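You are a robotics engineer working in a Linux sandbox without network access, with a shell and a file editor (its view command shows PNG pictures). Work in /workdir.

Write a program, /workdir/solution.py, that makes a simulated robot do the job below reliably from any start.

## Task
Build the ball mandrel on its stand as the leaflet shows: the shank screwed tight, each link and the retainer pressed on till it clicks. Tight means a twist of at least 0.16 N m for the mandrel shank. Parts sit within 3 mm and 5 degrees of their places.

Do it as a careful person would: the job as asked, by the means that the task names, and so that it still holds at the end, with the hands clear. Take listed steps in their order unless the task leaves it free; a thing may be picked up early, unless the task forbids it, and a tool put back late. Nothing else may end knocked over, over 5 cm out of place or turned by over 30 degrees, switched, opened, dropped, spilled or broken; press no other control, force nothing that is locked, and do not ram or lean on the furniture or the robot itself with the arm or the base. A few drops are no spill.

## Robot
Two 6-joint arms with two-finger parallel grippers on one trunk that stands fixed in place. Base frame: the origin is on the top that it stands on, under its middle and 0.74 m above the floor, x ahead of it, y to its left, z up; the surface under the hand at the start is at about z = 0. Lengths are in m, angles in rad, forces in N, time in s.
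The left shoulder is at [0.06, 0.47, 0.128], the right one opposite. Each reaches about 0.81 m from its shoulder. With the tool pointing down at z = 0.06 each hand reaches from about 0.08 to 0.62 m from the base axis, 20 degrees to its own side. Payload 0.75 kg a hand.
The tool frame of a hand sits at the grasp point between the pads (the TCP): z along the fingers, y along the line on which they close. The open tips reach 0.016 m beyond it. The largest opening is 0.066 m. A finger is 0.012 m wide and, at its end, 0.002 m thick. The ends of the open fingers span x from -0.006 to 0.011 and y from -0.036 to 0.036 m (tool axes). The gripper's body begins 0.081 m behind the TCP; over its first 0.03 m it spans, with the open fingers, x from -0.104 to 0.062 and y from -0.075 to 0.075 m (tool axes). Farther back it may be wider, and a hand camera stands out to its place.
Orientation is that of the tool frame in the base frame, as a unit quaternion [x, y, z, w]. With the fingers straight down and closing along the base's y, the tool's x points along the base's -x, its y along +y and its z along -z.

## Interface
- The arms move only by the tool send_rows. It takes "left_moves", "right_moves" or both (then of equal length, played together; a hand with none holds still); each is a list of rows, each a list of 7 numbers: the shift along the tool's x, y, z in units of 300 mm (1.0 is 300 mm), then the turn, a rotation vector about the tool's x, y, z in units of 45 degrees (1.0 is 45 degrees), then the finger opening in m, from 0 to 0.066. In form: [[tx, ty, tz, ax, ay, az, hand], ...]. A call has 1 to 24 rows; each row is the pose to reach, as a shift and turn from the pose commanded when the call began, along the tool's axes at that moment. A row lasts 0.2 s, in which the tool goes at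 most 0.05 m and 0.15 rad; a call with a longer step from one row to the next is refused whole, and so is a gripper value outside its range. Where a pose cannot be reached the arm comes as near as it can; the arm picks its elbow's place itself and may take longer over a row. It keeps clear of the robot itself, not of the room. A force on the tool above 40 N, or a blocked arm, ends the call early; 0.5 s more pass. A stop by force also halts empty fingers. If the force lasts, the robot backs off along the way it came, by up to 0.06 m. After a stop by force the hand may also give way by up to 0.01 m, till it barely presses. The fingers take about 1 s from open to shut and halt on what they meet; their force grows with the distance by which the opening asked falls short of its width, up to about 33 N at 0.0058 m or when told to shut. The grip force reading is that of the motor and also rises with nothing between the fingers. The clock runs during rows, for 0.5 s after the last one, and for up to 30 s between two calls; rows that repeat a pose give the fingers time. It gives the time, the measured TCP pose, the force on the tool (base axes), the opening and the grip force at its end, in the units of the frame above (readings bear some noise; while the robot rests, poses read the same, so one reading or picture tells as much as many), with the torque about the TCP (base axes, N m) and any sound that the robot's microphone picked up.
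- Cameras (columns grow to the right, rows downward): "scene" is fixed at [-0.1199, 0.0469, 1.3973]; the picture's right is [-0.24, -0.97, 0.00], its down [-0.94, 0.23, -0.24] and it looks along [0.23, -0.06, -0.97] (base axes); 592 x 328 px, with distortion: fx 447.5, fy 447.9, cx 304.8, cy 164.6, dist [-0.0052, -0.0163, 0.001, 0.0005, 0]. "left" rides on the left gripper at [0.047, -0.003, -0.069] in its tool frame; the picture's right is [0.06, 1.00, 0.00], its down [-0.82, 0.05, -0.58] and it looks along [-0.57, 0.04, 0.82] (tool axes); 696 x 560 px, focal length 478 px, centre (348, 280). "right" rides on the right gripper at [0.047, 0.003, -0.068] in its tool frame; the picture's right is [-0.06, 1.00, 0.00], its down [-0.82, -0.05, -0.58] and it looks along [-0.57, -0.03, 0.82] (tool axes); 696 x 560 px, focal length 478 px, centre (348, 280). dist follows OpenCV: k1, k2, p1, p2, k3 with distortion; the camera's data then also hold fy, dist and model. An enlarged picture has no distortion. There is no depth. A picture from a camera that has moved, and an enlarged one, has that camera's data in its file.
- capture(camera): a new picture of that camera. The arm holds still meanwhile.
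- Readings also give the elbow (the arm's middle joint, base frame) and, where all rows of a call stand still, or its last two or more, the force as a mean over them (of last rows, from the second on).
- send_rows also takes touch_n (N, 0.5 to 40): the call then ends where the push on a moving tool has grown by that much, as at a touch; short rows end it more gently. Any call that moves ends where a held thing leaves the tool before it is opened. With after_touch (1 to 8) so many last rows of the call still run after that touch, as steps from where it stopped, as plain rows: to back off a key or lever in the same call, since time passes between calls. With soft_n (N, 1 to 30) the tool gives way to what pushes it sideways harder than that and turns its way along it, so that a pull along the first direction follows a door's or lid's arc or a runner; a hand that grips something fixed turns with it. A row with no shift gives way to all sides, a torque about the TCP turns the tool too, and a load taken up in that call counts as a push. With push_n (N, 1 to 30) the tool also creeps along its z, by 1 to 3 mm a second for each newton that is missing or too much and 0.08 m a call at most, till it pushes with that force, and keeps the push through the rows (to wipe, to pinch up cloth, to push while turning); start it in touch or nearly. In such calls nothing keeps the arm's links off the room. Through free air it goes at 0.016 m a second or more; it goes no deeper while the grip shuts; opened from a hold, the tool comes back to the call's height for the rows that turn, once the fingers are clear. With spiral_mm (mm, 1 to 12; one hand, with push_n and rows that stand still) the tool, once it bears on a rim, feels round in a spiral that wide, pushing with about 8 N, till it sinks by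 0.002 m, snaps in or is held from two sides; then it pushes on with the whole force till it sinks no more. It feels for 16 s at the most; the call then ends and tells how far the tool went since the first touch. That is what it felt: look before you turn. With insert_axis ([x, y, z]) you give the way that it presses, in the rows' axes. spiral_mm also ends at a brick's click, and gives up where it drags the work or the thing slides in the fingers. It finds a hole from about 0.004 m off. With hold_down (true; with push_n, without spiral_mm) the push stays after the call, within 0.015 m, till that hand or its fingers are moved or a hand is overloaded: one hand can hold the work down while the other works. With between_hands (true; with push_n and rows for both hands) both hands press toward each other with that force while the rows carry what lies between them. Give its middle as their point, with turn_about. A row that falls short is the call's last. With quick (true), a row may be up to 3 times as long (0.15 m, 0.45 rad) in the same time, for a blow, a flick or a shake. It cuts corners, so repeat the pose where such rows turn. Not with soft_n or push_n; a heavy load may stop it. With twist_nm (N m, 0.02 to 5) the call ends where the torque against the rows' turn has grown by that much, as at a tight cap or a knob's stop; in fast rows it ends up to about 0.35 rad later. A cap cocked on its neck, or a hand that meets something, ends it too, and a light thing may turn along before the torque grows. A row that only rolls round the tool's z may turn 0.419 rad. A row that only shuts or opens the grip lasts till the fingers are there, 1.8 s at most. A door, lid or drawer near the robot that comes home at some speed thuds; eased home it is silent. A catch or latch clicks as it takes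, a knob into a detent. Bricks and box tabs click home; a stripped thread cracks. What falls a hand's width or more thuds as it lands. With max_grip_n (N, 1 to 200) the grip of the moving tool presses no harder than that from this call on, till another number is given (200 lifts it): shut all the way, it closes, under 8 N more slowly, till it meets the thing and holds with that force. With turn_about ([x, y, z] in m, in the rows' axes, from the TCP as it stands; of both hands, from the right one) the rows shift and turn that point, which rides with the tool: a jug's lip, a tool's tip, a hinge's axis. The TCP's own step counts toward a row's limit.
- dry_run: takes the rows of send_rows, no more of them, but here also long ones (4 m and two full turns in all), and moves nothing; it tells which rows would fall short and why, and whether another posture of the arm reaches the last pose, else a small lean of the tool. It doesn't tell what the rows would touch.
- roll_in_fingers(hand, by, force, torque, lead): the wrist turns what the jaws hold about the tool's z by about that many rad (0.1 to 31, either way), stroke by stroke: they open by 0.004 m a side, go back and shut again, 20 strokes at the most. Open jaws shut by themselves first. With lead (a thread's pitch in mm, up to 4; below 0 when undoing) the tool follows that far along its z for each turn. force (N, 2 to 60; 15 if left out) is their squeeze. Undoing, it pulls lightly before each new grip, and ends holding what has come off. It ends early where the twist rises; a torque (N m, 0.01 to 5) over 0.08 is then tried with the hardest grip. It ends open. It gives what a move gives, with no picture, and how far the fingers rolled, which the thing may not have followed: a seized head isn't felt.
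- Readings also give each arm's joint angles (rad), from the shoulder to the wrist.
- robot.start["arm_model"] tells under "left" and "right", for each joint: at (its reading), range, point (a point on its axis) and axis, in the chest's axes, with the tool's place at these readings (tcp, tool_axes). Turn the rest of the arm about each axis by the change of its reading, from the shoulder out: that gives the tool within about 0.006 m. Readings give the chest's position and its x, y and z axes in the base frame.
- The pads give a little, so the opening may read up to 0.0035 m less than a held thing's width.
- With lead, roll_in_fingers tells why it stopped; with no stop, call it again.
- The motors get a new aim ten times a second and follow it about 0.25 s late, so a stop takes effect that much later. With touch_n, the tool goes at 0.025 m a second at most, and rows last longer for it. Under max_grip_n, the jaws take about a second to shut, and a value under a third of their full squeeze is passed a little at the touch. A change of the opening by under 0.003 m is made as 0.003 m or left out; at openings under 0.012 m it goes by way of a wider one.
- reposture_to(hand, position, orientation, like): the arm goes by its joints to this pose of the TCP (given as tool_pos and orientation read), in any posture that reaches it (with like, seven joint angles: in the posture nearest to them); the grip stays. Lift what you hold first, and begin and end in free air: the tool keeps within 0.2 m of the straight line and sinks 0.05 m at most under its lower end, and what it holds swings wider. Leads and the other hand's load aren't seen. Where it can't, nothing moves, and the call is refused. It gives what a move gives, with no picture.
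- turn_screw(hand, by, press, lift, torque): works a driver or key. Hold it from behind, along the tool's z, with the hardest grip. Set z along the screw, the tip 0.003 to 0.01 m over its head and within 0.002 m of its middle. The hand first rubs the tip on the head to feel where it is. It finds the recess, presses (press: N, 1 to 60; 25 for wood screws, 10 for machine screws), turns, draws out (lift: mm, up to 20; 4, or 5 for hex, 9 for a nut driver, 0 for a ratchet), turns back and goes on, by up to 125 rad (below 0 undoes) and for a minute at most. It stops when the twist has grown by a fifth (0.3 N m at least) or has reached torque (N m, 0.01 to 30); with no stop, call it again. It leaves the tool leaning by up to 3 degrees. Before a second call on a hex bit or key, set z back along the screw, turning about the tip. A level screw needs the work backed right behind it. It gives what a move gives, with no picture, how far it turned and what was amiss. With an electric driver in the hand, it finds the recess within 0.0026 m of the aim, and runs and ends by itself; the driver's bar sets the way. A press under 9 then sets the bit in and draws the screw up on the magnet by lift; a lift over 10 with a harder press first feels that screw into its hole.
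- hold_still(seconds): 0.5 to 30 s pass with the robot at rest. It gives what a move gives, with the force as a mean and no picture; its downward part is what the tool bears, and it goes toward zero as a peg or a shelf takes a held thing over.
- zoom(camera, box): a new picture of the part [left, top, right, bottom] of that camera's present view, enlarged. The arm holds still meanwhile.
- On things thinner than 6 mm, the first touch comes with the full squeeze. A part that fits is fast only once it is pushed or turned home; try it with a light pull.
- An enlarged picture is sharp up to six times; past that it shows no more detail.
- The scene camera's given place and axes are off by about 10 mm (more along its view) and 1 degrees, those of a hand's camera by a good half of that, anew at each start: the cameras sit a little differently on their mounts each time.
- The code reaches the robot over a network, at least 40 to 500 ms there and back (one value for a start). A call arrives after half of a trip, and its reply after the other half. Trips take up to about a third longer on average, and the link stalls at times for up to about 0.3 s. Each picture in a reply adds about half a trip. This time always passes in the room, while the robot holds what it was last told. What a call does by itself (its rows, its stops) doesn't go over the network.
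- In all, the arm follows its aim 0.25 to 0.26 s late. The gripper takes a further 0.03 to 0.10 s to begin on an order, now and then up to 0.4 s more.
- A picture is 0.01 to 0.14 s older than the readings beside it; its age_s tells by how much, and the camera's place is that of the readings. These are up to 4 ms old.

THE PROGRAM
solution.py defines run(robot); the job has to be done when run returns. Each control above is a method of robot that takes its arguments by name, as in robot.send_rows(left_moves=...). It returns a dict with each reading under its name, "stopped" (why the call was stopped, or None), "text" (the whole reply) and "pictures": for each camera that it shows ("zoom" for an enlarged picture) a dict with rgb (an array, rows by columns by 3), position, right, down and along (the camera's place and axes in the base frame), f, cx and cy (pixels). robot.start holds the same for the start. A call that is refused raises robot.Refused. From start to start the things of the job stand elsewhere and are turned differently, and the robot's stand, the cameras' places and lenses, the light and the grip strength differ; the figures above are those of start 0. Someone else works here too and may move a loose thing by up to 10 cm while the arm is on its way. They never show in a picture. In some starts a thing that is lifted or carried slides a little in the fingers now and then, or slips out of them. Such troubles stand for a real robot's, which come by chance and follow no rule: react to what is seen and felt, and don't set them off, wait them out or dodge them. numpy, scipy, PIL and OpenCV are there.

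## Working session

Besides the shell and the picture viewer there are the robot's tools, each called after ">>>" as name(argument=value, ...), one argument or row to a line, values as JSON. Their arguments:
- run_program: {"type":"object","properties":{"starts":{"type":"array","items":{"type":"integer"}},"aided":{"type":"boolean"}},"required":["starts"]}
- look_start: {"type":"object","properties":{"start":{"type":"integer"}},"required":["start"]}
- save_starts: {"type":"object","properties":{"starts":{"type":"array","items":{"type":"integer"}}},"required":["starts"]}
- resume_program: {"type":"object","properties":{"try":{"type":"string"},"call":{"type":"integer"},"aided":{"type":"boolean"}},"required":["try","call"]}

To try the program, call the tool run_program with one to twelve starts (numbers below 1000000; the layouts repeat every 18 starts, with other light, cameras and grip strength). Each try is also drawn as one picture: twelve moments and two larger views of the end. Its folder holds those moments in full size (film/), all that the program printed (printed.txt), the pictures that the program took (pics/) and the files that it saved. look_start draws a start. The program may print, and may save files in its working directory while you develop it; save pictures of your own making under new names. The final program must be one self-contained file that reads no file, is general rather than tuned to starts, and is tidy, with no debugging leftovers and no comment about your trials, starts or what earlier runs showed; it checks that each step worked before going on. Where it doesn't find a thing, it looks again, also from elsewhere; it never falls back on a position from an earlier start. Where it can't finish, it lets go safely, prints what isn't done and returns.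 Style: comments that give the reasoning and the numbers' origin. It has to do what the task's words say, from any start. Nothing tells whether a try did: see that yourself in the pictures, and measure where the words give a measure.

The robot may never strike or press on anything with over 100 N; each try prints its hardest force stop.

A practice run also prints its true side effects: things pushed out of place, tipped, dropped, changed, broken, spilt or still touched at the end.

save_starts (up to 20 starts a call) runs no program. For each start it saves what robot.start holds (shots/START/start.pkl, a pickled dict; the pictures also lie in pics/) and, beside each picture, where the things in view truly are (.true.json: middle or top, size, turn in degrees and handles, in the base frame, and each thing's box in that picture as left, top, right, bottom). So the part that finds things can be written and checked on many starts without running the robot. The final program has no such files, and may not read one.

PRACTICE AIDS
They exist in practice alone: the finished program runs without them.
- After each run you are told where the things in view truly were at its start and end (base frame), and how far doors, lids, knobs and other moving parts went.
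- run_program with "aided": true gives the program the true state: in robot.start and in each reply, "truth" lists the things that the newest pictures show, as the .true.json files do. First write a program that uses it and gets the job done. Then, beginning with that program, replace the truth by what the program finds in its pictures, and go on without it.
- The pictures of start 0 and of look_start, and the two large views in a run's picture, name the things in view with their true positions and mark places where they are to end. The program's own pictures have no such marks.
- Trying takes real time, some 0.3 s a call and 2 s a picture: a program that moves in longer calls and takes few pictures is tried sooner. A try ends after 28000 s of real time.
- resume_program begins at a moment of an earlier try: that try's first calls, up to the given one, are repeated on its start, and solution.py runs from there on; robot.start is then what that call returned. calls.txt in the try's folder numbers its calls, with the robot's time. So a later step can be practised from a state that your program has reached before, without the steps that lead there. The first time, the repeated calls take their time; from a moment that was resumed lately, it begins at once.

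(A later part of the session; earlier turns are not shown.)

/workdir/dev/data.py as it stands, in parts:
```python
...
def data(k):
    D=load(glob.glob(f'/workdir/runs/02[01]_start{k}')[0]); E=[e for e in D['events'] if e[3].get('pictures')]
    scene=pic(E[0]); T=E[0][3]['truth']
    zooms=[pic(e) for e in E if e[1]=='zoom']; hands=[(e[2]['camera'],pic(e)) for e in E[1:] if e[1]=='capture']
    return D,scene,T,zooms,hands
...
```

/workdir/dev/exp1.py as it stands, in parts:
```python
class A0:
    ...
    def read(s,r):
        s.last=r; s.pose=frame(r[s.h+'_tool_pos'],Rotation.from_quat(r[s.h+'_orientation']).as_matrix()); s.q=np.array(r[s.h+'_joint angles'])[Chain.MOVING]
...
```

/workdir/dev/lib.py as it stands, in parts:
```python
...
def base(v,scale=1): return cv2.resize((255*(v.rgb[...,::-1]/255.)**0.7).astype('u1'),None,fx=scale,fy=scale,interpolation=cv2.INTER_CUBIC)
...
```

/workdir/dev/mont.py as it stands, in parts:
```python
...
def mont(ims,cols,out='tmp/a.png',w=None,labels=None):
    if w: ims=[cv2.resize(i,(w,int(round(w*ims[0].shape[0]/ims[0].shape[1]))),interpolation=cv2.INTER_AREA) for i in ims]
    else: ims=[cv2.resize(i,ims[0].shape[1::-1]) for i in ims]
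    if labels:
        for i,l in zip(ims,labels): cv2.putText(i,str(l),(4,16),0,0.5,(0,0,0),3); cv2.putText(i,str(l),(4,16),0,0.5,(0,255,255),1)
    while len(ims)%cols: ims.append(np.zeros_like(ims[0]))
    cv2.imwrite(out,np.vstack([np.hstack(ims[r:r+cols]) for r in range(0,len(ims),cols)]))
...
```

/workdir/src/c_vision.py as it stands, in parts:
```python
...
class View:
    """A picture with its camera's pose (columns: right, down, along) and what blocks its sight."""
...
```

```bash
cd /workdir; cat dev/exp2.py dev/exp3.py dev/run4.py dev/collect.py dev/harness.py dev/mk.sh dev/lib.py dev/data.py dev/t2.py dev/off.py dev/snaps.py dev/mont.py
```

```text
STANDS={0:(.293,.029),1:(.292,-.083),2:(.285,-.086),3:(.268,-.068),4:(.077,.065),8:(.30,-.084),9:(.236,.080),10:(.188,-.042),11:(.291,-.07),12:(.287,.026),13:(.25,-.033),14:(.421,-.042),16:(.283,.009),17:(.229,-.046)}
# height of the pads on the part, pad point along tool z, pitches (best first)
HOLDS={'shank':(34,8,(68,78,58,88)),'steel link':(10,10,(78,88,70,98)),'black link':(10,10,(78,88,70,98)),'ball':(9,11,(30,20,10,0)),'retainer':(9,11,(30,20,10,0))}
SEAT={'shank':60,'steel link':14,'black link':14,'ball':18,'retainer':18}
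def hold(kind,yaw,theta):
    h,z,_=HOLDS[kind]; axes=tool_axes(yaw,theta)
    return frame(h*MM*UP-axes@np.array([4,0,z])*MM,axes)
class Job:
    def __init__(s,robot):
        s.robot=robot; s.arms=[Arm(robot,n) for n in ('left','right')]; s.room=Room(s.arms); s.survey=Survey(s.room)
    def other(s,arm): return s.arms[1-s.arms.index(arm)]
    def park(s,arm):
        q=arm.solve(frame([0.27,0.40*arm.side,0.24],tool_axes(-0.3*arm.side,0)))
        if abs(q-arm.joints).max()>0.1 and not s.room.go(arm,q): raise Trouble('park')
    def clear(s,arm,q,opening=None,load=None,but=()):
        b=arm.balls(q,opening,load); return min(s.room.gauge(arm,but)(b).min(),(b[10:,2]-b[10:,3]).min())
    def see_stand(s,view,guess,reach):
        pv=np.array([0,0,.02])
        c=search(view,STAND,[q for y in (-6,0,6) for q in at_depths(view,turned(guess,y*DEG*UP,guess[:3,3]),pv,(-12,0,12))],pv,reach,0.002)
        return max((refine(view,STAND,k[1],pv,k[1],doubt(20,8),0.002,(8,6,5,4,3,2,1.5,1.2,1,1)) for k in c[:2]),key=lambda f:f.score)
    def calibrate(s,arm):
        s.park(s.other(arm)); t=s.room.stand[:3,3]+0.03*UP; b=bearing(t-arm.chain.shoulder)
        for dy,pitch,d in ((0,0,.22),(85,40,.19),(0,20,.17),(-85,40,.19),(-80,0,.19)):
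            R=tool_axes(b+dy*DEG*arm.side,pitch*DEG); q=arm.solve(frame(t-R@put(arm.mount,d*UP),R))
            if q is None or s.clear(arm,q)<0.02 or not s.room.go(arm,q): print('skip',dy,pitch); continue
            v=arm.look(); f=s.see_stand(v,s.room.stand,0.05)
            if f.score>0.6: r=s.survey.add(arm,f.pose)
            print(arm.name,'stand',round(f.score,2),fmt(gap(f.pose,s.room.stand)),(arm.errors/DEG).round(1))
    def pick(s,part):
        opts=[]; opening=min(OPEN,2*part.shape.radius+0.018)
        for arm in s.arms:
            for k,th in enumerate(HOLDS[part.kind][2]):
                for yaw in ([0] if part.tilt>1 else np.arange(-180,180,15)*DEG):
                    g=part.pose@hold(part.kind,yaw,th*DEG); q=arm.solve(g); qa=arm.solve(g@frame(-0.045*UP))
                    if q is None or qa is None: continue
                    c=min(s.clear(arm,x,opening,but=[part]) for x in (q,qa))
                    if c>0.004: opts.append((k*.3+50*max(0,.02-c)+.2*abs(q[3])+.1*abs(q[5])+2*norm(g[:3,3]-arm.chain.shoulder),arm,th,yaw,q,qa))
        for cost,arm,th,yaw,q,qa in sorted(opts,key=lambda o:o[0])[:4]:
            s.park(s.other(arm)); arm.grip=opening
            if s.room.go(arm,qa,[q]): break
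        else: raise Trouble('no grasp')
        print('pick',part.kind,arm.name,th,q.round(2))
        for back in (0.045,0.02):
            arm.settle(part.pose@hold(part.kind,yaw,th*DEG)@frame(-back*UP),3,3)
            v=arm.look(); pv=part.shape.middle
            c=search(v,part.shape,[part.pose],pv,0.015,0.001)
            f=refine(v,part.shape,c[0][1],pv,part.pose,doubt((10,10,2),(1.5,1.5,8)),0.001)
            snap('pre',v,(part.shape,f.pose)); print(' seen',round(f.score,2),fmt(gap(f.pose,part.pose)))
            if f.score<0.4: raise Trouble('not seen')
            m=put(f.pose,pv); lift=m[2]-part.middle[2]
            yw=bearing(f.pose[:3,2]) if part.tilt>1 else bearing(part.pose[:3,0])
            part.pose=resting(part.shape,m,yw,part.tilt)
        g=part.pose@hold(part.kind,yaw,th*DEG)
        ok=arm.settle(g,1,1,pace=0.008); print(' at grasp',ok,fmt(gap(g,arm.pose)))
        snap('at',arm.look(),(part.shape,part.pose))
        r=arm.fingers(0.0); print(' shut',arm.opening,r[arm.name+'_grasp_force'],short(r),fmt(gap(g,arm.pose)))
        arm.held=Part(part.kind,inv(arm.pose)@part.pose); s.room.loose.remove(part)
        arm.step(np.r_[0,0,.06,0,0,0],pace=.015); s.see_held(arm)
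        return arm
    def see_held(s,arm,v=None,sn=True):
        v=v or arm.look(); h=arm.held; pv=HOLDS[h.kind][0]*MM*UP; P=arm.pose@h.pose; y=arm.pose[:3,1]
        c=search(v,h.shape,[p for a in (-12,-6,0,6,12) for p in at_depths(v,turned(P,a*DEG*y,put(P,pv)),pv,(-4,0,4))],pv,0.008,0.0006)
        f=max((refine(v,h.shape,k[1],pv,k[1],doubt(4,8),0.0007) for k in c[:3]),key=lambda f:f.score)
        new=inv(arm.pose)@f.pose; new=turned(h.pose,swing(h.pose[:3,2],new[:3,2]),np.zeros(3)); new=shifted(new,put(inv(arm.pose)@f.pose,pv)-put(new,pv))
        print(' held',round(f.score,2),'pad pt',(put(new,pv)/MM).round(1),'axis',new[:3,2].round(3),'theta',round(np.arctan2(-new[0,2],-new[2,2])/DEG,1),'w',arm.opening)
        if sn: snap('held',v,(h.shape,f.pose))
        if f.score>.4: h.pose=new
    def seat(s):
        st=s.room.stack
        if not st: return shifted(s.room.stand,POST_TOP*UP)
        return st[-1].pose@frame(SEAT[st[-1].kind]*MM*UP)
    def top(s):
        return max([STUD_TOP]+[p.pose[2,3]+p.shape.height for p in s.room.stack])
    def tool_for(s,arm,place,yaw):
        h=arm.held.pose; R=rot(swing(tool_axes(yaw,np.arctan2(-h[0,2],-h[2,2]))@h[:3,2],UP))@tool_axes(yaw,np.arctan2(-h[0,2],-h[2,2]))
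        return frame(place-R@h[:3,3],R)
    def carry(s,arm):
        seat=s.seat()[:3,3]; over=np.r_[seat[:2],s.top()+0.025]; opts=[]
        for yaw in np.arange(-180,180,10)*DEG:
            q,qa=(arm.solve(s.tool_for(arm,p,yaw),0.2) for p in (seat,over))
            if q is None or qa is None: continue
            c=min(s.clear(arm,qa),min(s.room.gauge(arm,s.room.stack)(arm.balls(q)[10:])))
            if c>0.008: opts.append((50*max(0,.03-c)+.3*abs(q[3])+.1*abs(q[5])+max(0,.9-q[4]),yaw,q,qa))
        for cost,yaw,q,qa in sorted(opts,key=lambda o:o[0])[:4]:
            if s.room.go(arm,qa,[q]): print('carry',round(yaw/DEG),q.round(2)); return yaw
        raise Trouble('no place')
    def top_shape(s,n=None):
        ms=[(POST,s.room.stand)]+[(p.shape,p.pose) for p in s.room.stack[:n]]
        return Group(ms[-3:])
    def see_top(s,v,held=None,d0=np.zeros(3),reach=.005,n=None,tag='top'):
        old=v.blockers; v.blockers=old+([held] if held else [])
        sh=s.top_shape(n); pv=s.room.stand[:3,3]+(s.top()-0.012)*UP
        f=locate(v,sh,[frame(d0)],pv,reach,doubt(2,.7)); v.blockers=old
        d=put(f.pose,pv)-pv; print(' ',tag,round(f.score,2),(d/MM).round(2),'cam',(d@v.pose[:3,:3]/MM).round(2),(rotvec(f.pose)/DEG).round(1))
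        s.lastfit=(sh,f.pose)
        return d if f.score>.45 else d0
    def watch(s,eye,across=None):
        t=s.room.stand[:3,3]+(s.top()-0.005)*UP; opts=[]; busy=s.other(eye)
        dist=s.room.gauge(eye,s.room.stack); 
        for b in np.arange(10,171,10)*DEG*eye.side:
            for D,el in ((.3,20),(.38,18),(.24,25)):
                R=tool_axes(b+np.pi,(55-el)*DEG); g=frame(t-R@put(eye.mount,D*UP),R); q=eye.solve(g,.15)
                if q is None: continue
                c=s.clear(eye,q); cam=put(g,eye.mount[:3,3])
                los=dist(np.c_[np.linspace(t,cam,25)[3:],np.zeros(22)]).min()
                ang=0 if across is None else abs(abs(wrap(b+np.pi-across))-115*DEG)
                if c>0.03 and los>0.005: opts.append((ang+30*max(0,.03-los)+20*max(0,.06-c)+.15*abs(q-eye.joints).max()+abs(D-.3)*2,b,D,q))
        for cost,b,D,q in sorted(opts,key=lambda o:o[0])[:4]:
            if abs(q-eye.joints).max()<.1 or s.room.go(eye,q): print('watch',eye.name,round(b/DEG),D,round(cost,2)); return True
        print('no watch')
    def eye_view(s,eye,z=None,field=0.1):
        at=s.room.stand[:3,3]+(s.top() if z is None else z)*UP; D=norm(at-put(eye.pose,eye.mount[:3,3])); v=eye.look(at,min(6,560/478*D/field))
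        busy=s.other(eye); v.blockers=[(Block(c),busy.pose) for c in both_fingers(FINGER_BULK,busy.opening)]; return v
    def measure(s,arm,d):
        v=arm.look(); s.see_held(arm,v,False); h=arm.held; P=arm.pose@h.pose; d=s.see_top(v,(h.shape,P),d); snap('own',v,s.lastfit,(h.shape,P))
        eye=s.other(arm); w=s.eye_view(eye,s.top()+.005); e=s.see_top(w,(h.shape,shifted(P,-d)),reach=.008,tag='eye top')
        w.blockers=[(b,shifted(p,e-d)) for b,p in w.blockers]+[(sh,s.lastfit[1]@p) for sh,p in s.lastfit[0].members]
        pv=np.array([0,0,.004]); G=shifted(P,e-d); f=locate(w,h.shape,[G],pv,.005,doubt(2,2)); r=put(f.pose,pv)-put(G,pv); snap('eye',w,s.lastfit,(h.shape,f.pose))
        u=w.pose[:3,0]; ray=unit(P[:3,3]-v.eye); fix=ray*(r@u)/(ray@u)
        print('  eye part',round(f.score,2),'cam',(r@w.pose[:3,:3]/MM).round(2),'tilt',(swing(P[:3,2],f.pose[:3,2])/DEG).round(1),'fix',(fix/MM).round(1),'cos',round(ray@u,2))
        return d-fix if f.score>.35 else d
    def align(s,arm,yaw):
        d=np.zeros(3); seat=s.seat()[:3,3]; s.watch(s.other(arm),yaw)
        for h,tol in ((0.007,2),(0.004,.8)):
            g=s.tool_for(arm,np.r_[seat[:2],s.top()+h]+d,yaw); n=s.robot.n
            ok=arm.settle(g,tol,2,pace=.008); print(' hover',h,ok,s.robot.n-n,fmt(arm.miss(g)))
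            d=s.measure(arm,d)
        g=s.tool_for(arm,np.r_[seat[:2],s.top()+h]+d,yaw); n=s.robot.n; ok=arm.settle(g,.8,2); print(' hover',h,ok,s.robot.n-n,fmt(arm.miss(g))); s.d=d
        return s.tool_for(arm,seat+d,yaw)
    def lower(s,arm,goal,push=3,step=0.003):
        free=[]; top=s.top()-s.seat()[2,3]; stalls=0; left=-arm.miss(goal)[2]
        for i in range(40):
            m=arm.miss(goal); left=-m[2]; q=arm.joints; pressing=arm.force[2]>max(free or [12])+push*(1 if left<top-.004 else .6)
            if pressing:
                stalls+=1
                if left<top-.004 or stalls>10: break
                if stalls%4==0: d=s.measure(arm,s.d); goal=s.tool_for(arm,s.seat()[:3,3]+d,s.yaw); s.d=d; m=arm.miss(goal); left=-m[2]
            ask=0 if pressing else min(left+0.002,step if left<top-.002 else .002)
            side=-m[:3]*[1,1,0] if left<top-.004 else 0
            r=arm.nudge(shifted(goal,(left-ask)*UP+side),rest=2); left=-arm.miss(goal)[2]
            if arm.joints[1]-q[1]>0.001 and (left>top+.001 or not free): free.append(arm.force[2])
            print('   ',fmt(arm.miss(goal)),'lag',fmt(gap(arm.aim,arm.reading))[:3],arm.force.round(1),short(r)[:150])
            if arm.cut_short or left<-0.001: break
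        return top-left
    def place(s,arm):
        kind=arm.held.kind; yaw=s.carry(arm); g=s.align(arm,yaw); s.yaw=yaw; s.g=g; checkpoint(s,'aligned_%d'%len(s.room.stack))
        depth=s.lower(arm,g); print('depth',round(depth/MM,1),'d',(s.d/MM).round(1),'->',(s.measure(arm,s.d)/MM).round(1)); checkpoint(s,'lowered_%d'%len(s.room.stack))
        if depth<.004: raise Trouble('not in')
        r=arm.fingers(arm.opening+0.016); print(short(r),fmt(arm.miss(g))); arm.held=None
        arm.step(np.r_[-0.05*arm.pose[:3,2],0,0,0]); part=Part(kind,s.seat()); s.room.stack.append(part); s.inspect(s.other(arm))
        checkpoint(s,'released_%d'%len(s.room.stack))
    def inspect(s,eye):
        part=s.room.stack[-1]; w=s.eye_view(eye,part.pose[2,3]+.012,0.12 if part.kind!='shank' else .16); e=s.see_top(w,(part.shape,part.pose),reach=.008,n=-1,tag='below')
        pv=part.shape.middle; G=s.lastfit[1]@part.pose
        f=locate(w,part.shape,[shifted(G,z*MM*UP) for z in (0,3,6,9,12)],pv,.003,doubt(1,3)); r=f.pose[:3,3]-G[:3,3]; c=r@w.pose[:3,:3]; up=c[1]/(UP@w.pose[:3,1])
        print('  inspect',part.kind,round(f.score,2),'up',round(up/MM,2),'cam',(c/MM).round(2),'tilt',(swing(G[:3,2],f.pose[:3,2])/DEG).round(1),[t['centre'] for t in s.robot.truth if abs(t['centre'][0]-G[0,3])<.02 and abs(t['centre'][1]-G[1,3])<.02]); snap('inspect',w,s.lastfit,(part.shape,f.pose)); return up
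    def see_part(s,v,part,P=None):
        pv=part.shape.middle; v.blockers=v.blockers+[(p.shape,p.pose) for p in s.room.stack if p is not part]
        P=part.pose if P is None else P
        f=locate(v,part.shape,at_depths(v,P,pv,(-3,0,3)),pv,0.006,doubt(2,2))
        print(' part on stack',round(f.score,2),fmt(gap(f.pose,part.pose)),f.pose[:3,2].round(3)); snap('part',v,(part.shape,f.pose)); return f.pose
    def from_above(s,part,h,opening,spin=0):
        """vertical tool, tips at height h on the part"""
        opts=[]; arm=min(s.arms,key=lambda a:norm(a.chain.shoulder-part.middle)); s.park(s.other(arm))
        for yaw in np.arange(-180,180,10)*DEG:
            g=frame(part.pose[:3,3]+(h+0.016)*UP,tool_axes(yaw,0)); q=arm.solve(g); qa=arm.solve(shifted(g,(part.shape.height-h+.015)*UP))
            if q is None or qa is None: continue
            c=min(s.clear(arm,x,opening,but=s.room.stack) for x in (q,qa))
            if c>0.005: opts.append((abs(q[5]-spin)+50*max(0,.02-c),yaw,q,qa))
        for cost,yaw,q,qa in sorted(opts,key=lambda o:o[0])[:4]:
            arm.grip=opening
            if s.room.go(arm,qa,[q]): break
        else: raise Trouble('above')
        g=frame(part.pose[:3,3]+(h+0.016)*UP,tool_axes(yaw,0)); arm.settle(shifted(g,(part.shape.height-h+.008)*UP),2,3)
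        P=s.see_part(arm.look(),part); g=frame(put(P,h*UP)+0.016*UP,tool_axes(yaw,0))
        print('above',arm.settle(shifted(g,.008*UP),1,3,pace=.008),fmt(gap(g,arm.pose)))
        P=s.see_part(arm.look(),part,P); g=frame(put(P,h*UP)+0.016*UP,tool_axes(yaw,0))
        print('down',arm.settle(g,.6,1.5),fmt(gap(g,arm.pose)),arm.joints.round(2)); return arm,g
def start(robot,k):
    job=Job(robot)
    for a in job.arms: print(a.find_mount(robot.start['pictures'][a.name]),a.mount[:3,3])
    job.room.loose=[p for p in map(true_part,robot.truth) if p]
    t=thing(robot.truth,'leaflet'); job.room.leaflet=frame([*t['centre'][:2],0],rot(t['yaw']*DEG*UP))
    job.room.stand=frame([*STANDS[k],0])
    for a in job.arms: job.calibrate(a)
    return job
def first(job,kind): return [p for p in job.room.loose if p.kind==kind][0]
def roll(arm,angle,pace=0.4,lead=0.0,rest=1,**opt):
    n=int(abs(angle)/pace)+1; a=[angle*(k+1)/n for k in range(n)]+[angle]*rest
    rows=[[0,0,float(x*lead/2/np.pi/ROW_SHIFT),0,0,float(x/ROW_TURN),float(arm.grip)] for x in a]
    r=arm.robot.send_rows(**{arm.name+'_moves':rows},**opt); arm.take_readings(r)
    arm.cut_short=bool(r['stopped'])
    arm.aim=arm.reading if arm.cut_short else arm.aim@frame(angle*lead/2/np.pi*UP,rot(angle*UP))
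    return r
def st(tag,arm,r,g):
    print(tag,'off',fmt(np.r_[g[:3,3]-arm.pose[:3,3],swing(arm.pose[:3,2],-UP)])[:5],'j6 %.2f'%arm.joints[5],'lag',fmt(gap(arm.aim,arm.reading)),'F',arm.force.round(1),'T',r[arm.name+'_ft_torque'],'w',arm.opening,r[arm.name+'_grasp_force'],'t',r['clock'],short(r)[:200])
def tpick(job,kind):
    for k in range(3):
        try: return job.pick(first(job,kind))
        except Trouble as e:
            print('TROUBLE',e); job.robot.capture(camera='scene')
            job.room.loose=[p for p in map(true_part,job.robot.truth) if p and p.middle[2]<.03 and norm(p.middle[:2]-job.room.stand[:2,3])>.03]
def press(job,part,h,grip=True):
    arm,g=job.from_above(part,h+.004,0.032); eye=job.other(arm); job.watch(eye); job.inspect(eye); job.g=g; checkpoint(job,'above_%d'%len(job.room.stack))
    return arm,g
def push(job,arm,g):
    eye=job.other(arm)
    for k in range(14):
        r=arm.step(np.r_[0,0,-.005,0,0,0],pace=.002,rest=3); st('push',arm,r,g)
        if 'heard' in r['text'] or arm.cut_short or arm.force[2]>32: break
    job.inspect(eye)
    r=arm.step(gap(arm.reading,arm.aim),pace=.006); st('relax',arm,r,g)
def run(robot):
    robot=Spy(robot); _register()
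    try:
        job=restore(robot,'/workdir/runs/018_start0/ck_pressed1.pkl')
        arm=tpick(job,'ball'); job.place(arm)
        arm=tpick(job,'black link'); job.place(arm); part=job.room.stack[-1]
        arm,g=press(job,part,.012); eye=job.other(arm)
        st('shut',arm,arm.fingers(0),g); push(job,arm,g)
        st('open',arm,arm.fingers(0.032),g); arm.step(np.r_[0,0,.05,0,0,0]); job.inspect(eye); checkpoint(job,'pressed2')
        arm=tpick(job,'ball'); job.place(arm)
        arm=tpick(job,'retainer'); job.place(arm); part=job.room.stack[-1]
        arm,g=job.from_above(part,.023,0.03); eye=job.other(arm); job.watch(eye); job.inspect(eye); job.g=g; checkpoint(job,'above_ret')
        arm.fingers(0); g=g@frame([-.0037,0,0]); arm.settle(g,.6,2); push(job,arm,g); arm.step(np.r_[0,0,.03,0,0,0]); job.inspect(eye)
    finally: dump(robot)
def run(robot):
    robot=Spy(robot); _register()
    try:
        arms=[Arm(robot,n) for n in ('left','right')]
        for a in arms:
            print(a.find_mount(robot.start['pictures'][a.name]))
            q=a.chain.inverse(frame([0.30,0.45*a.side,0.33],tool_axes(-0.08*a.side,0)))
            print(q.round(2),a.travel([a.joints-0.3*np.eye(6)[1],q]))
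        v=View(robot.capture(camera='scene')['pictures']['scene'])
        T=list(robot.truth); print(len(T))
        W,H=v.size
        z=3.0; w,h=W/z,H/z
        pts=[t['centre'] for t in T if 'leaflet' not in t['name']]
        for p in pts:
            u=v.project(np.array(p))+np.random.uniform(-8,8,2); c=np.clip(u-v.size/10,0,v.size*.8)
            robot.zoom(camera='scene',box=[int(x) for x in (*c,*(c+v.size/5))])
        for a in arms:
            for x,y,yaw in ((.3,.3,-60),(.3,.2,-20),(.3,.25,-120)):
                q=a.chain.inverse(frame([x,y*a.side,0.31],tool_axes(yaw*DEG*a.side,-10*DEG)))
                if q is None or a.chain.room(q)<.1: print('no',x,y); continue
                a.travel([q]); a.look()
            a.travel([a.chain.inverse(frame([0.30,0.45*a.side,0.33],tool_axes(-0.08*a.side,0)))])
    finally: dump(robot)


# ======================= development harness (not part of the final program)
import pickle, sys, time
np.set_printoptions(precision=4, suppress=True, linewidth=200)
EVENTS=[]
def short(r): return ' | '.join(l for l in r['text'].split('\n') if not l.startswith(('left_','right_','chest','clock','left joints','right joints')))
class Spy:
    def __init__(s,robot): s._r=robot; s.start=robot.start; s.Refused=robot.Refused; s.n=0; s.truth=robot.start.get('truth'); s.last=robot.start
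    def __getattr__(s,name):
        def call(**kw):
            s.n+=1
            r=getattr(s._r,name)(**kw)
            if r.get('truth') is not None: s.truth=r['truth']
            if 'clock' in r: s.last=r
            EVENTS.append((s.n,name,kw,{k:v for k,v in r.items()}))
            return r
        return call
def dump(robot,**kw):
    for e in EVENTS:
        for p in e[3].get('pictures',{}).values():
            if isinstance(p['rgb'],np.ndarray): p['rgb']=None
    st=dict(robot.start); st['pictures']={k:{**p,'rgb':None} for k,p in st['pictures'].items()}
    pickle.dump(dict(start=st,events=EVENTS,**kw),open('log.pkl','wb'))
def thing(T,name,k=0): return [t for t in T if name in t['name']][k]
def checkpoint(job,name):
    robot=job.robot; job.robot=None
    for a in job.arms: a.robot=None
    pickle.dump((robot.n,job),open('ck_%s.pkl'%name,'wb'))
    job.robot=robot
    for a in job.arms: a.robot=robot
    print('checkpoint',name,'call',robot.n)
def restore(robot,path):
    class U(pickle.Unpickler):
        def find_class(s,m,n): return globals()[n] if n in globals() and isinstance(globals()[n],type) and not m.startswith(('numpy','scipy')) else super().find_class(m,n)
    n,job=U(open(path,'rb')).load(); job.robot=robot; robot.n=n
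    for a in job.arms: a.robot=robot
    return job
import types
_m=types.ModuleType(__name__); 
def _register():
    if __name__ not in sys.modules or not hasattr(sys.modules[__name__],'Arm'):
        _m.__dict__.update(globals()); sys.modules[__name__]=_m
SHOTS=[0]
def snap(tag,view,*things):
    im=(255*(view.rgb[...,::-1]/255.)**0.7).astype('u1').copy()
    for shape,pose in things:
        sp=max(0.4e-3,7*view.depth(pose[:3,3])/view.f)
        for u in outline(view,shape,pose,sp)[1]: cv2.circle(im,tuple(np.round(u*16).astype(int)),14,(0,255,0),-1,cv2.LINE_AA,4)
    SHOTS[0]+=1; cv2.imwrite('s%03d_%s.jpg'%(SHOTS[0],tag.replace(' ','_')),im)
def true_part(t):
    kind={'mandrel ball':'ball','mandrel shank':'shank','steel mandrel link':'steel link','black mandrel link':'black link','blue ball retainer':'retainer'}.get(t['name'])
    return kind and Part(kind,resting(SHAPES[kind],t['centre'],t['yaw']*DEG,t['tilt']*DEG))
def fmt(g): return (np.asarray(g)/doubt(1,1)).round(1)
#!/bin/bash
cd /workdir; cat src/*.py dev/harness.py "$@" > solution.py; python3 -m py_compile solution.py && echo ok
import glob, pickle, sys, os, time
for _f in sorted(glob.glob('/workdir/src/*.py')): exec(compile(open(_f).read(),_f,'exec'))
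from mont import mont
np.set_printoptions(precision=4, suppress=True, linewidth=200)
def load(run):
    run=glob.glob(f'/workdir/runs/{run}*')[0] if not os.path.isdir(run) else run
    D=pickle.load(open(run+'/log.pkl','rb')); files=sorted(f for f in glob.glob(run+'/pics/*.png') if not os.path.basename(f).startswith('000'))
    for k,p in D['start']['pictures'].items(): p['rgb']=Lazy(f'{run}/pics/000_{k}.png')
    i=0
    for e in D['events']:
        for p in e[3].get('pictures',{}).values(): p['rgb']=Lazy(files[i]); i+=1
    D['dir']=run
    return D
class Lazy:
    def __init__(s,f): s.f=f
def pic(e):
    p=dict(list(e[3]['pictures'].values())[0]) if isinstance(e,tuple) else dict(e)
    p['rgb']=np.ascontiguousarray(cv2.imread(p['rgb'].f)[...,::-1]); return p
def base(v,scale=1): return cv2.resize((255*(v.rgb[...,::-1]/255.)**0.7).astype('u1'),None,fx=scale,fy=scale,interpolation=cv2.INTER_CUBIC)
def draw(v,shape,pose,im=None,col=(0,255,0),scale=1,sp=None):
    if im is None: im=base(v,scale)
    sp=sp or max(0.5e-3,5*v.depth(pose[:3,3])/v.f/scale)
    for u in (outline(v,shape,pose,sp)[1]+.5)*scale-.5: cv2.circle(im,tuple(np.round(u*16).astype(int)),12,col,-1,cv2.LINE_AA,4)
    return im
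def rpose(r,h): return frame(r[h+'_tool_pos'],Rotation.from_quat(r[h+'_orientation']).as_matrix())
def rq(r,h): return np.array(r[h+'_joint angles'])[Chain.MOVING]
import sys; sys.path.insert(0,'/workdir/dev')
from lib import *
def data(k):
    D=load(glob.glob(f'/workdir/runs/02[01]_start{k}')[0]); E=[e for e in D['events'] if e[3].get('pictures')]
    scene=pic(E[0]); T=E[0][3]['truth']
    zooms=[pic(e) for e in E if e[1]=='zoom']; hands=[(e[2]['camera'],pic(e)) for e in E[1:] if e[1]=='capture']
    return D,scene,T,zooms,hands
KIND={'mandrel ball':'ball','mandrel shank':'shank','steel mandrel link':'steel link','black mandrel link':'black link','blue ball retainer':'retainer'}
exec(open('/workdir/dev/data.py').read())
import json
ims=[]
for k in range(18,36):
    D,scene,T,zooms,hands=data(k); t=[t for t in D['start']['truth']+T if t['name']=='leaflet']
    for tag,p in (('park',scene),('start',pic(D['start']['pictures']['scene'])),('shot',pickle.load(open(f'shots/{k-18}/start.pkl','rb'))['pictures']['scene'])):
        v=View(p); t0=time.time(); m,f=find_leaflet(v)
        print(k,tag,round(m,2),round(f.score,2),((f.pose[:2,3]-t[0]['centre'][:2])*1e3).round(),round(wrap(bearing(f.pose[:3,0])-t[0]['yaw']*DEG)/DEG,1)) if t else print(k,tag,round(m,2),round(f.score,2),f.pose[:3,3],bearing(f.pose[:3,0])/DEG,time.time()-t0)
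        if tag=='park': ims.append(draw(v,Lines(PAGE[[0,1,2,3,0]]),f.pose))
mont(ims,4,w=440,labels=range(18,36))
import sys; sys.path.insert(0,'/workdir/dev')
from mont import mont
import glob
exec(compile(open('/workdir/solution.py').read(),'solution.py','exec'))
class R0: n=0
def ck(run,name): return restore(R0(),glob.glob(f'/workdir/runs/{run}*')[0]+f'/ck_{name}.pkl')
import sys,glob,os; from mont import *
d=sorted(glob.glob('/workdir/runs/'+sys.argv[1]+'*'))[0]; pat=sys.argv[2] if len(sys.argv)>2 else '*'
fs=sorted(glob.glob(d+'/s*'+pat+'*.jpg'))
if len(sys.argv)>3: fs=eval('fs['+sys.argv[3]+']')
cols=int(sys.argv[4]) if len(sys.argv)>4 else 4
mont([cv2.imread(f) for f in fs],cols,w=int(sys.argv[5]) if len(sys.argv)>5 else 1600//cols,labels=[os.path.basename(f)[:-4] for f in fs]); print(len(fs))
import cv2,numpy as np,sys,pickle
def mont(ims,cols,out='tmp/a.png',w=None,labels=None):
    if w: ims=[cv2.resize(i,(w,int(round(w*ims[0].shape[0]/ims[0].shape[1]))),interpolation=cv2.INTER_AREA) for i in ims]
    else: ims=[cv2.resize(i,ims[0].shape[1::-1]) for i in ims]
    if labels:
        for i,l in zip(ims,labels): cv2.putText(i,str(l),(4,16),0,0.5,(0,0,0),3); cv2.putText(i,str(l),(4,16),0,0.5,(0,255,255),1)
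    while len(ims)%cols: ims.append(np.zeros_like(ims[0]))
    cv2.imwrite(out,np.vstack([np.hstack(ims[r:r+cols]) for r in range(0,len(ims),cols)]))
if __name__=='__main__':
    L=pickle.load(open(sys.argv[1]+'/log.pkl','rb'))
    idx=eval(sys.argv[2]); idx=[i for i in idx if i<len(L)]
    mont([np.ascontiguousarray(L[i]['pic']['rgb'][...,::-1]) for i in idx],int(sys.argv[3]),w=int(sys.argv[4]),labels=['%d %s'%(i,L[i]['tag']) for i in idx])
```

```bash
cd /workdir; cat > dev/t3.py <<'E'
exec(open('/workdir/dev/data.py').read())
ims=[]
for k in range(18,36):
    D,scene,T,zooms,hands=data(k); ims.append(base(View(scene)))
mont(ims[:9],3,w=592,labels=range(18,27)); mont(ims[9:],3,out='tmp/b.png',w=592,labels=range(27,36))
E
python3 dev/t3.py
```

```text
(no output)
```

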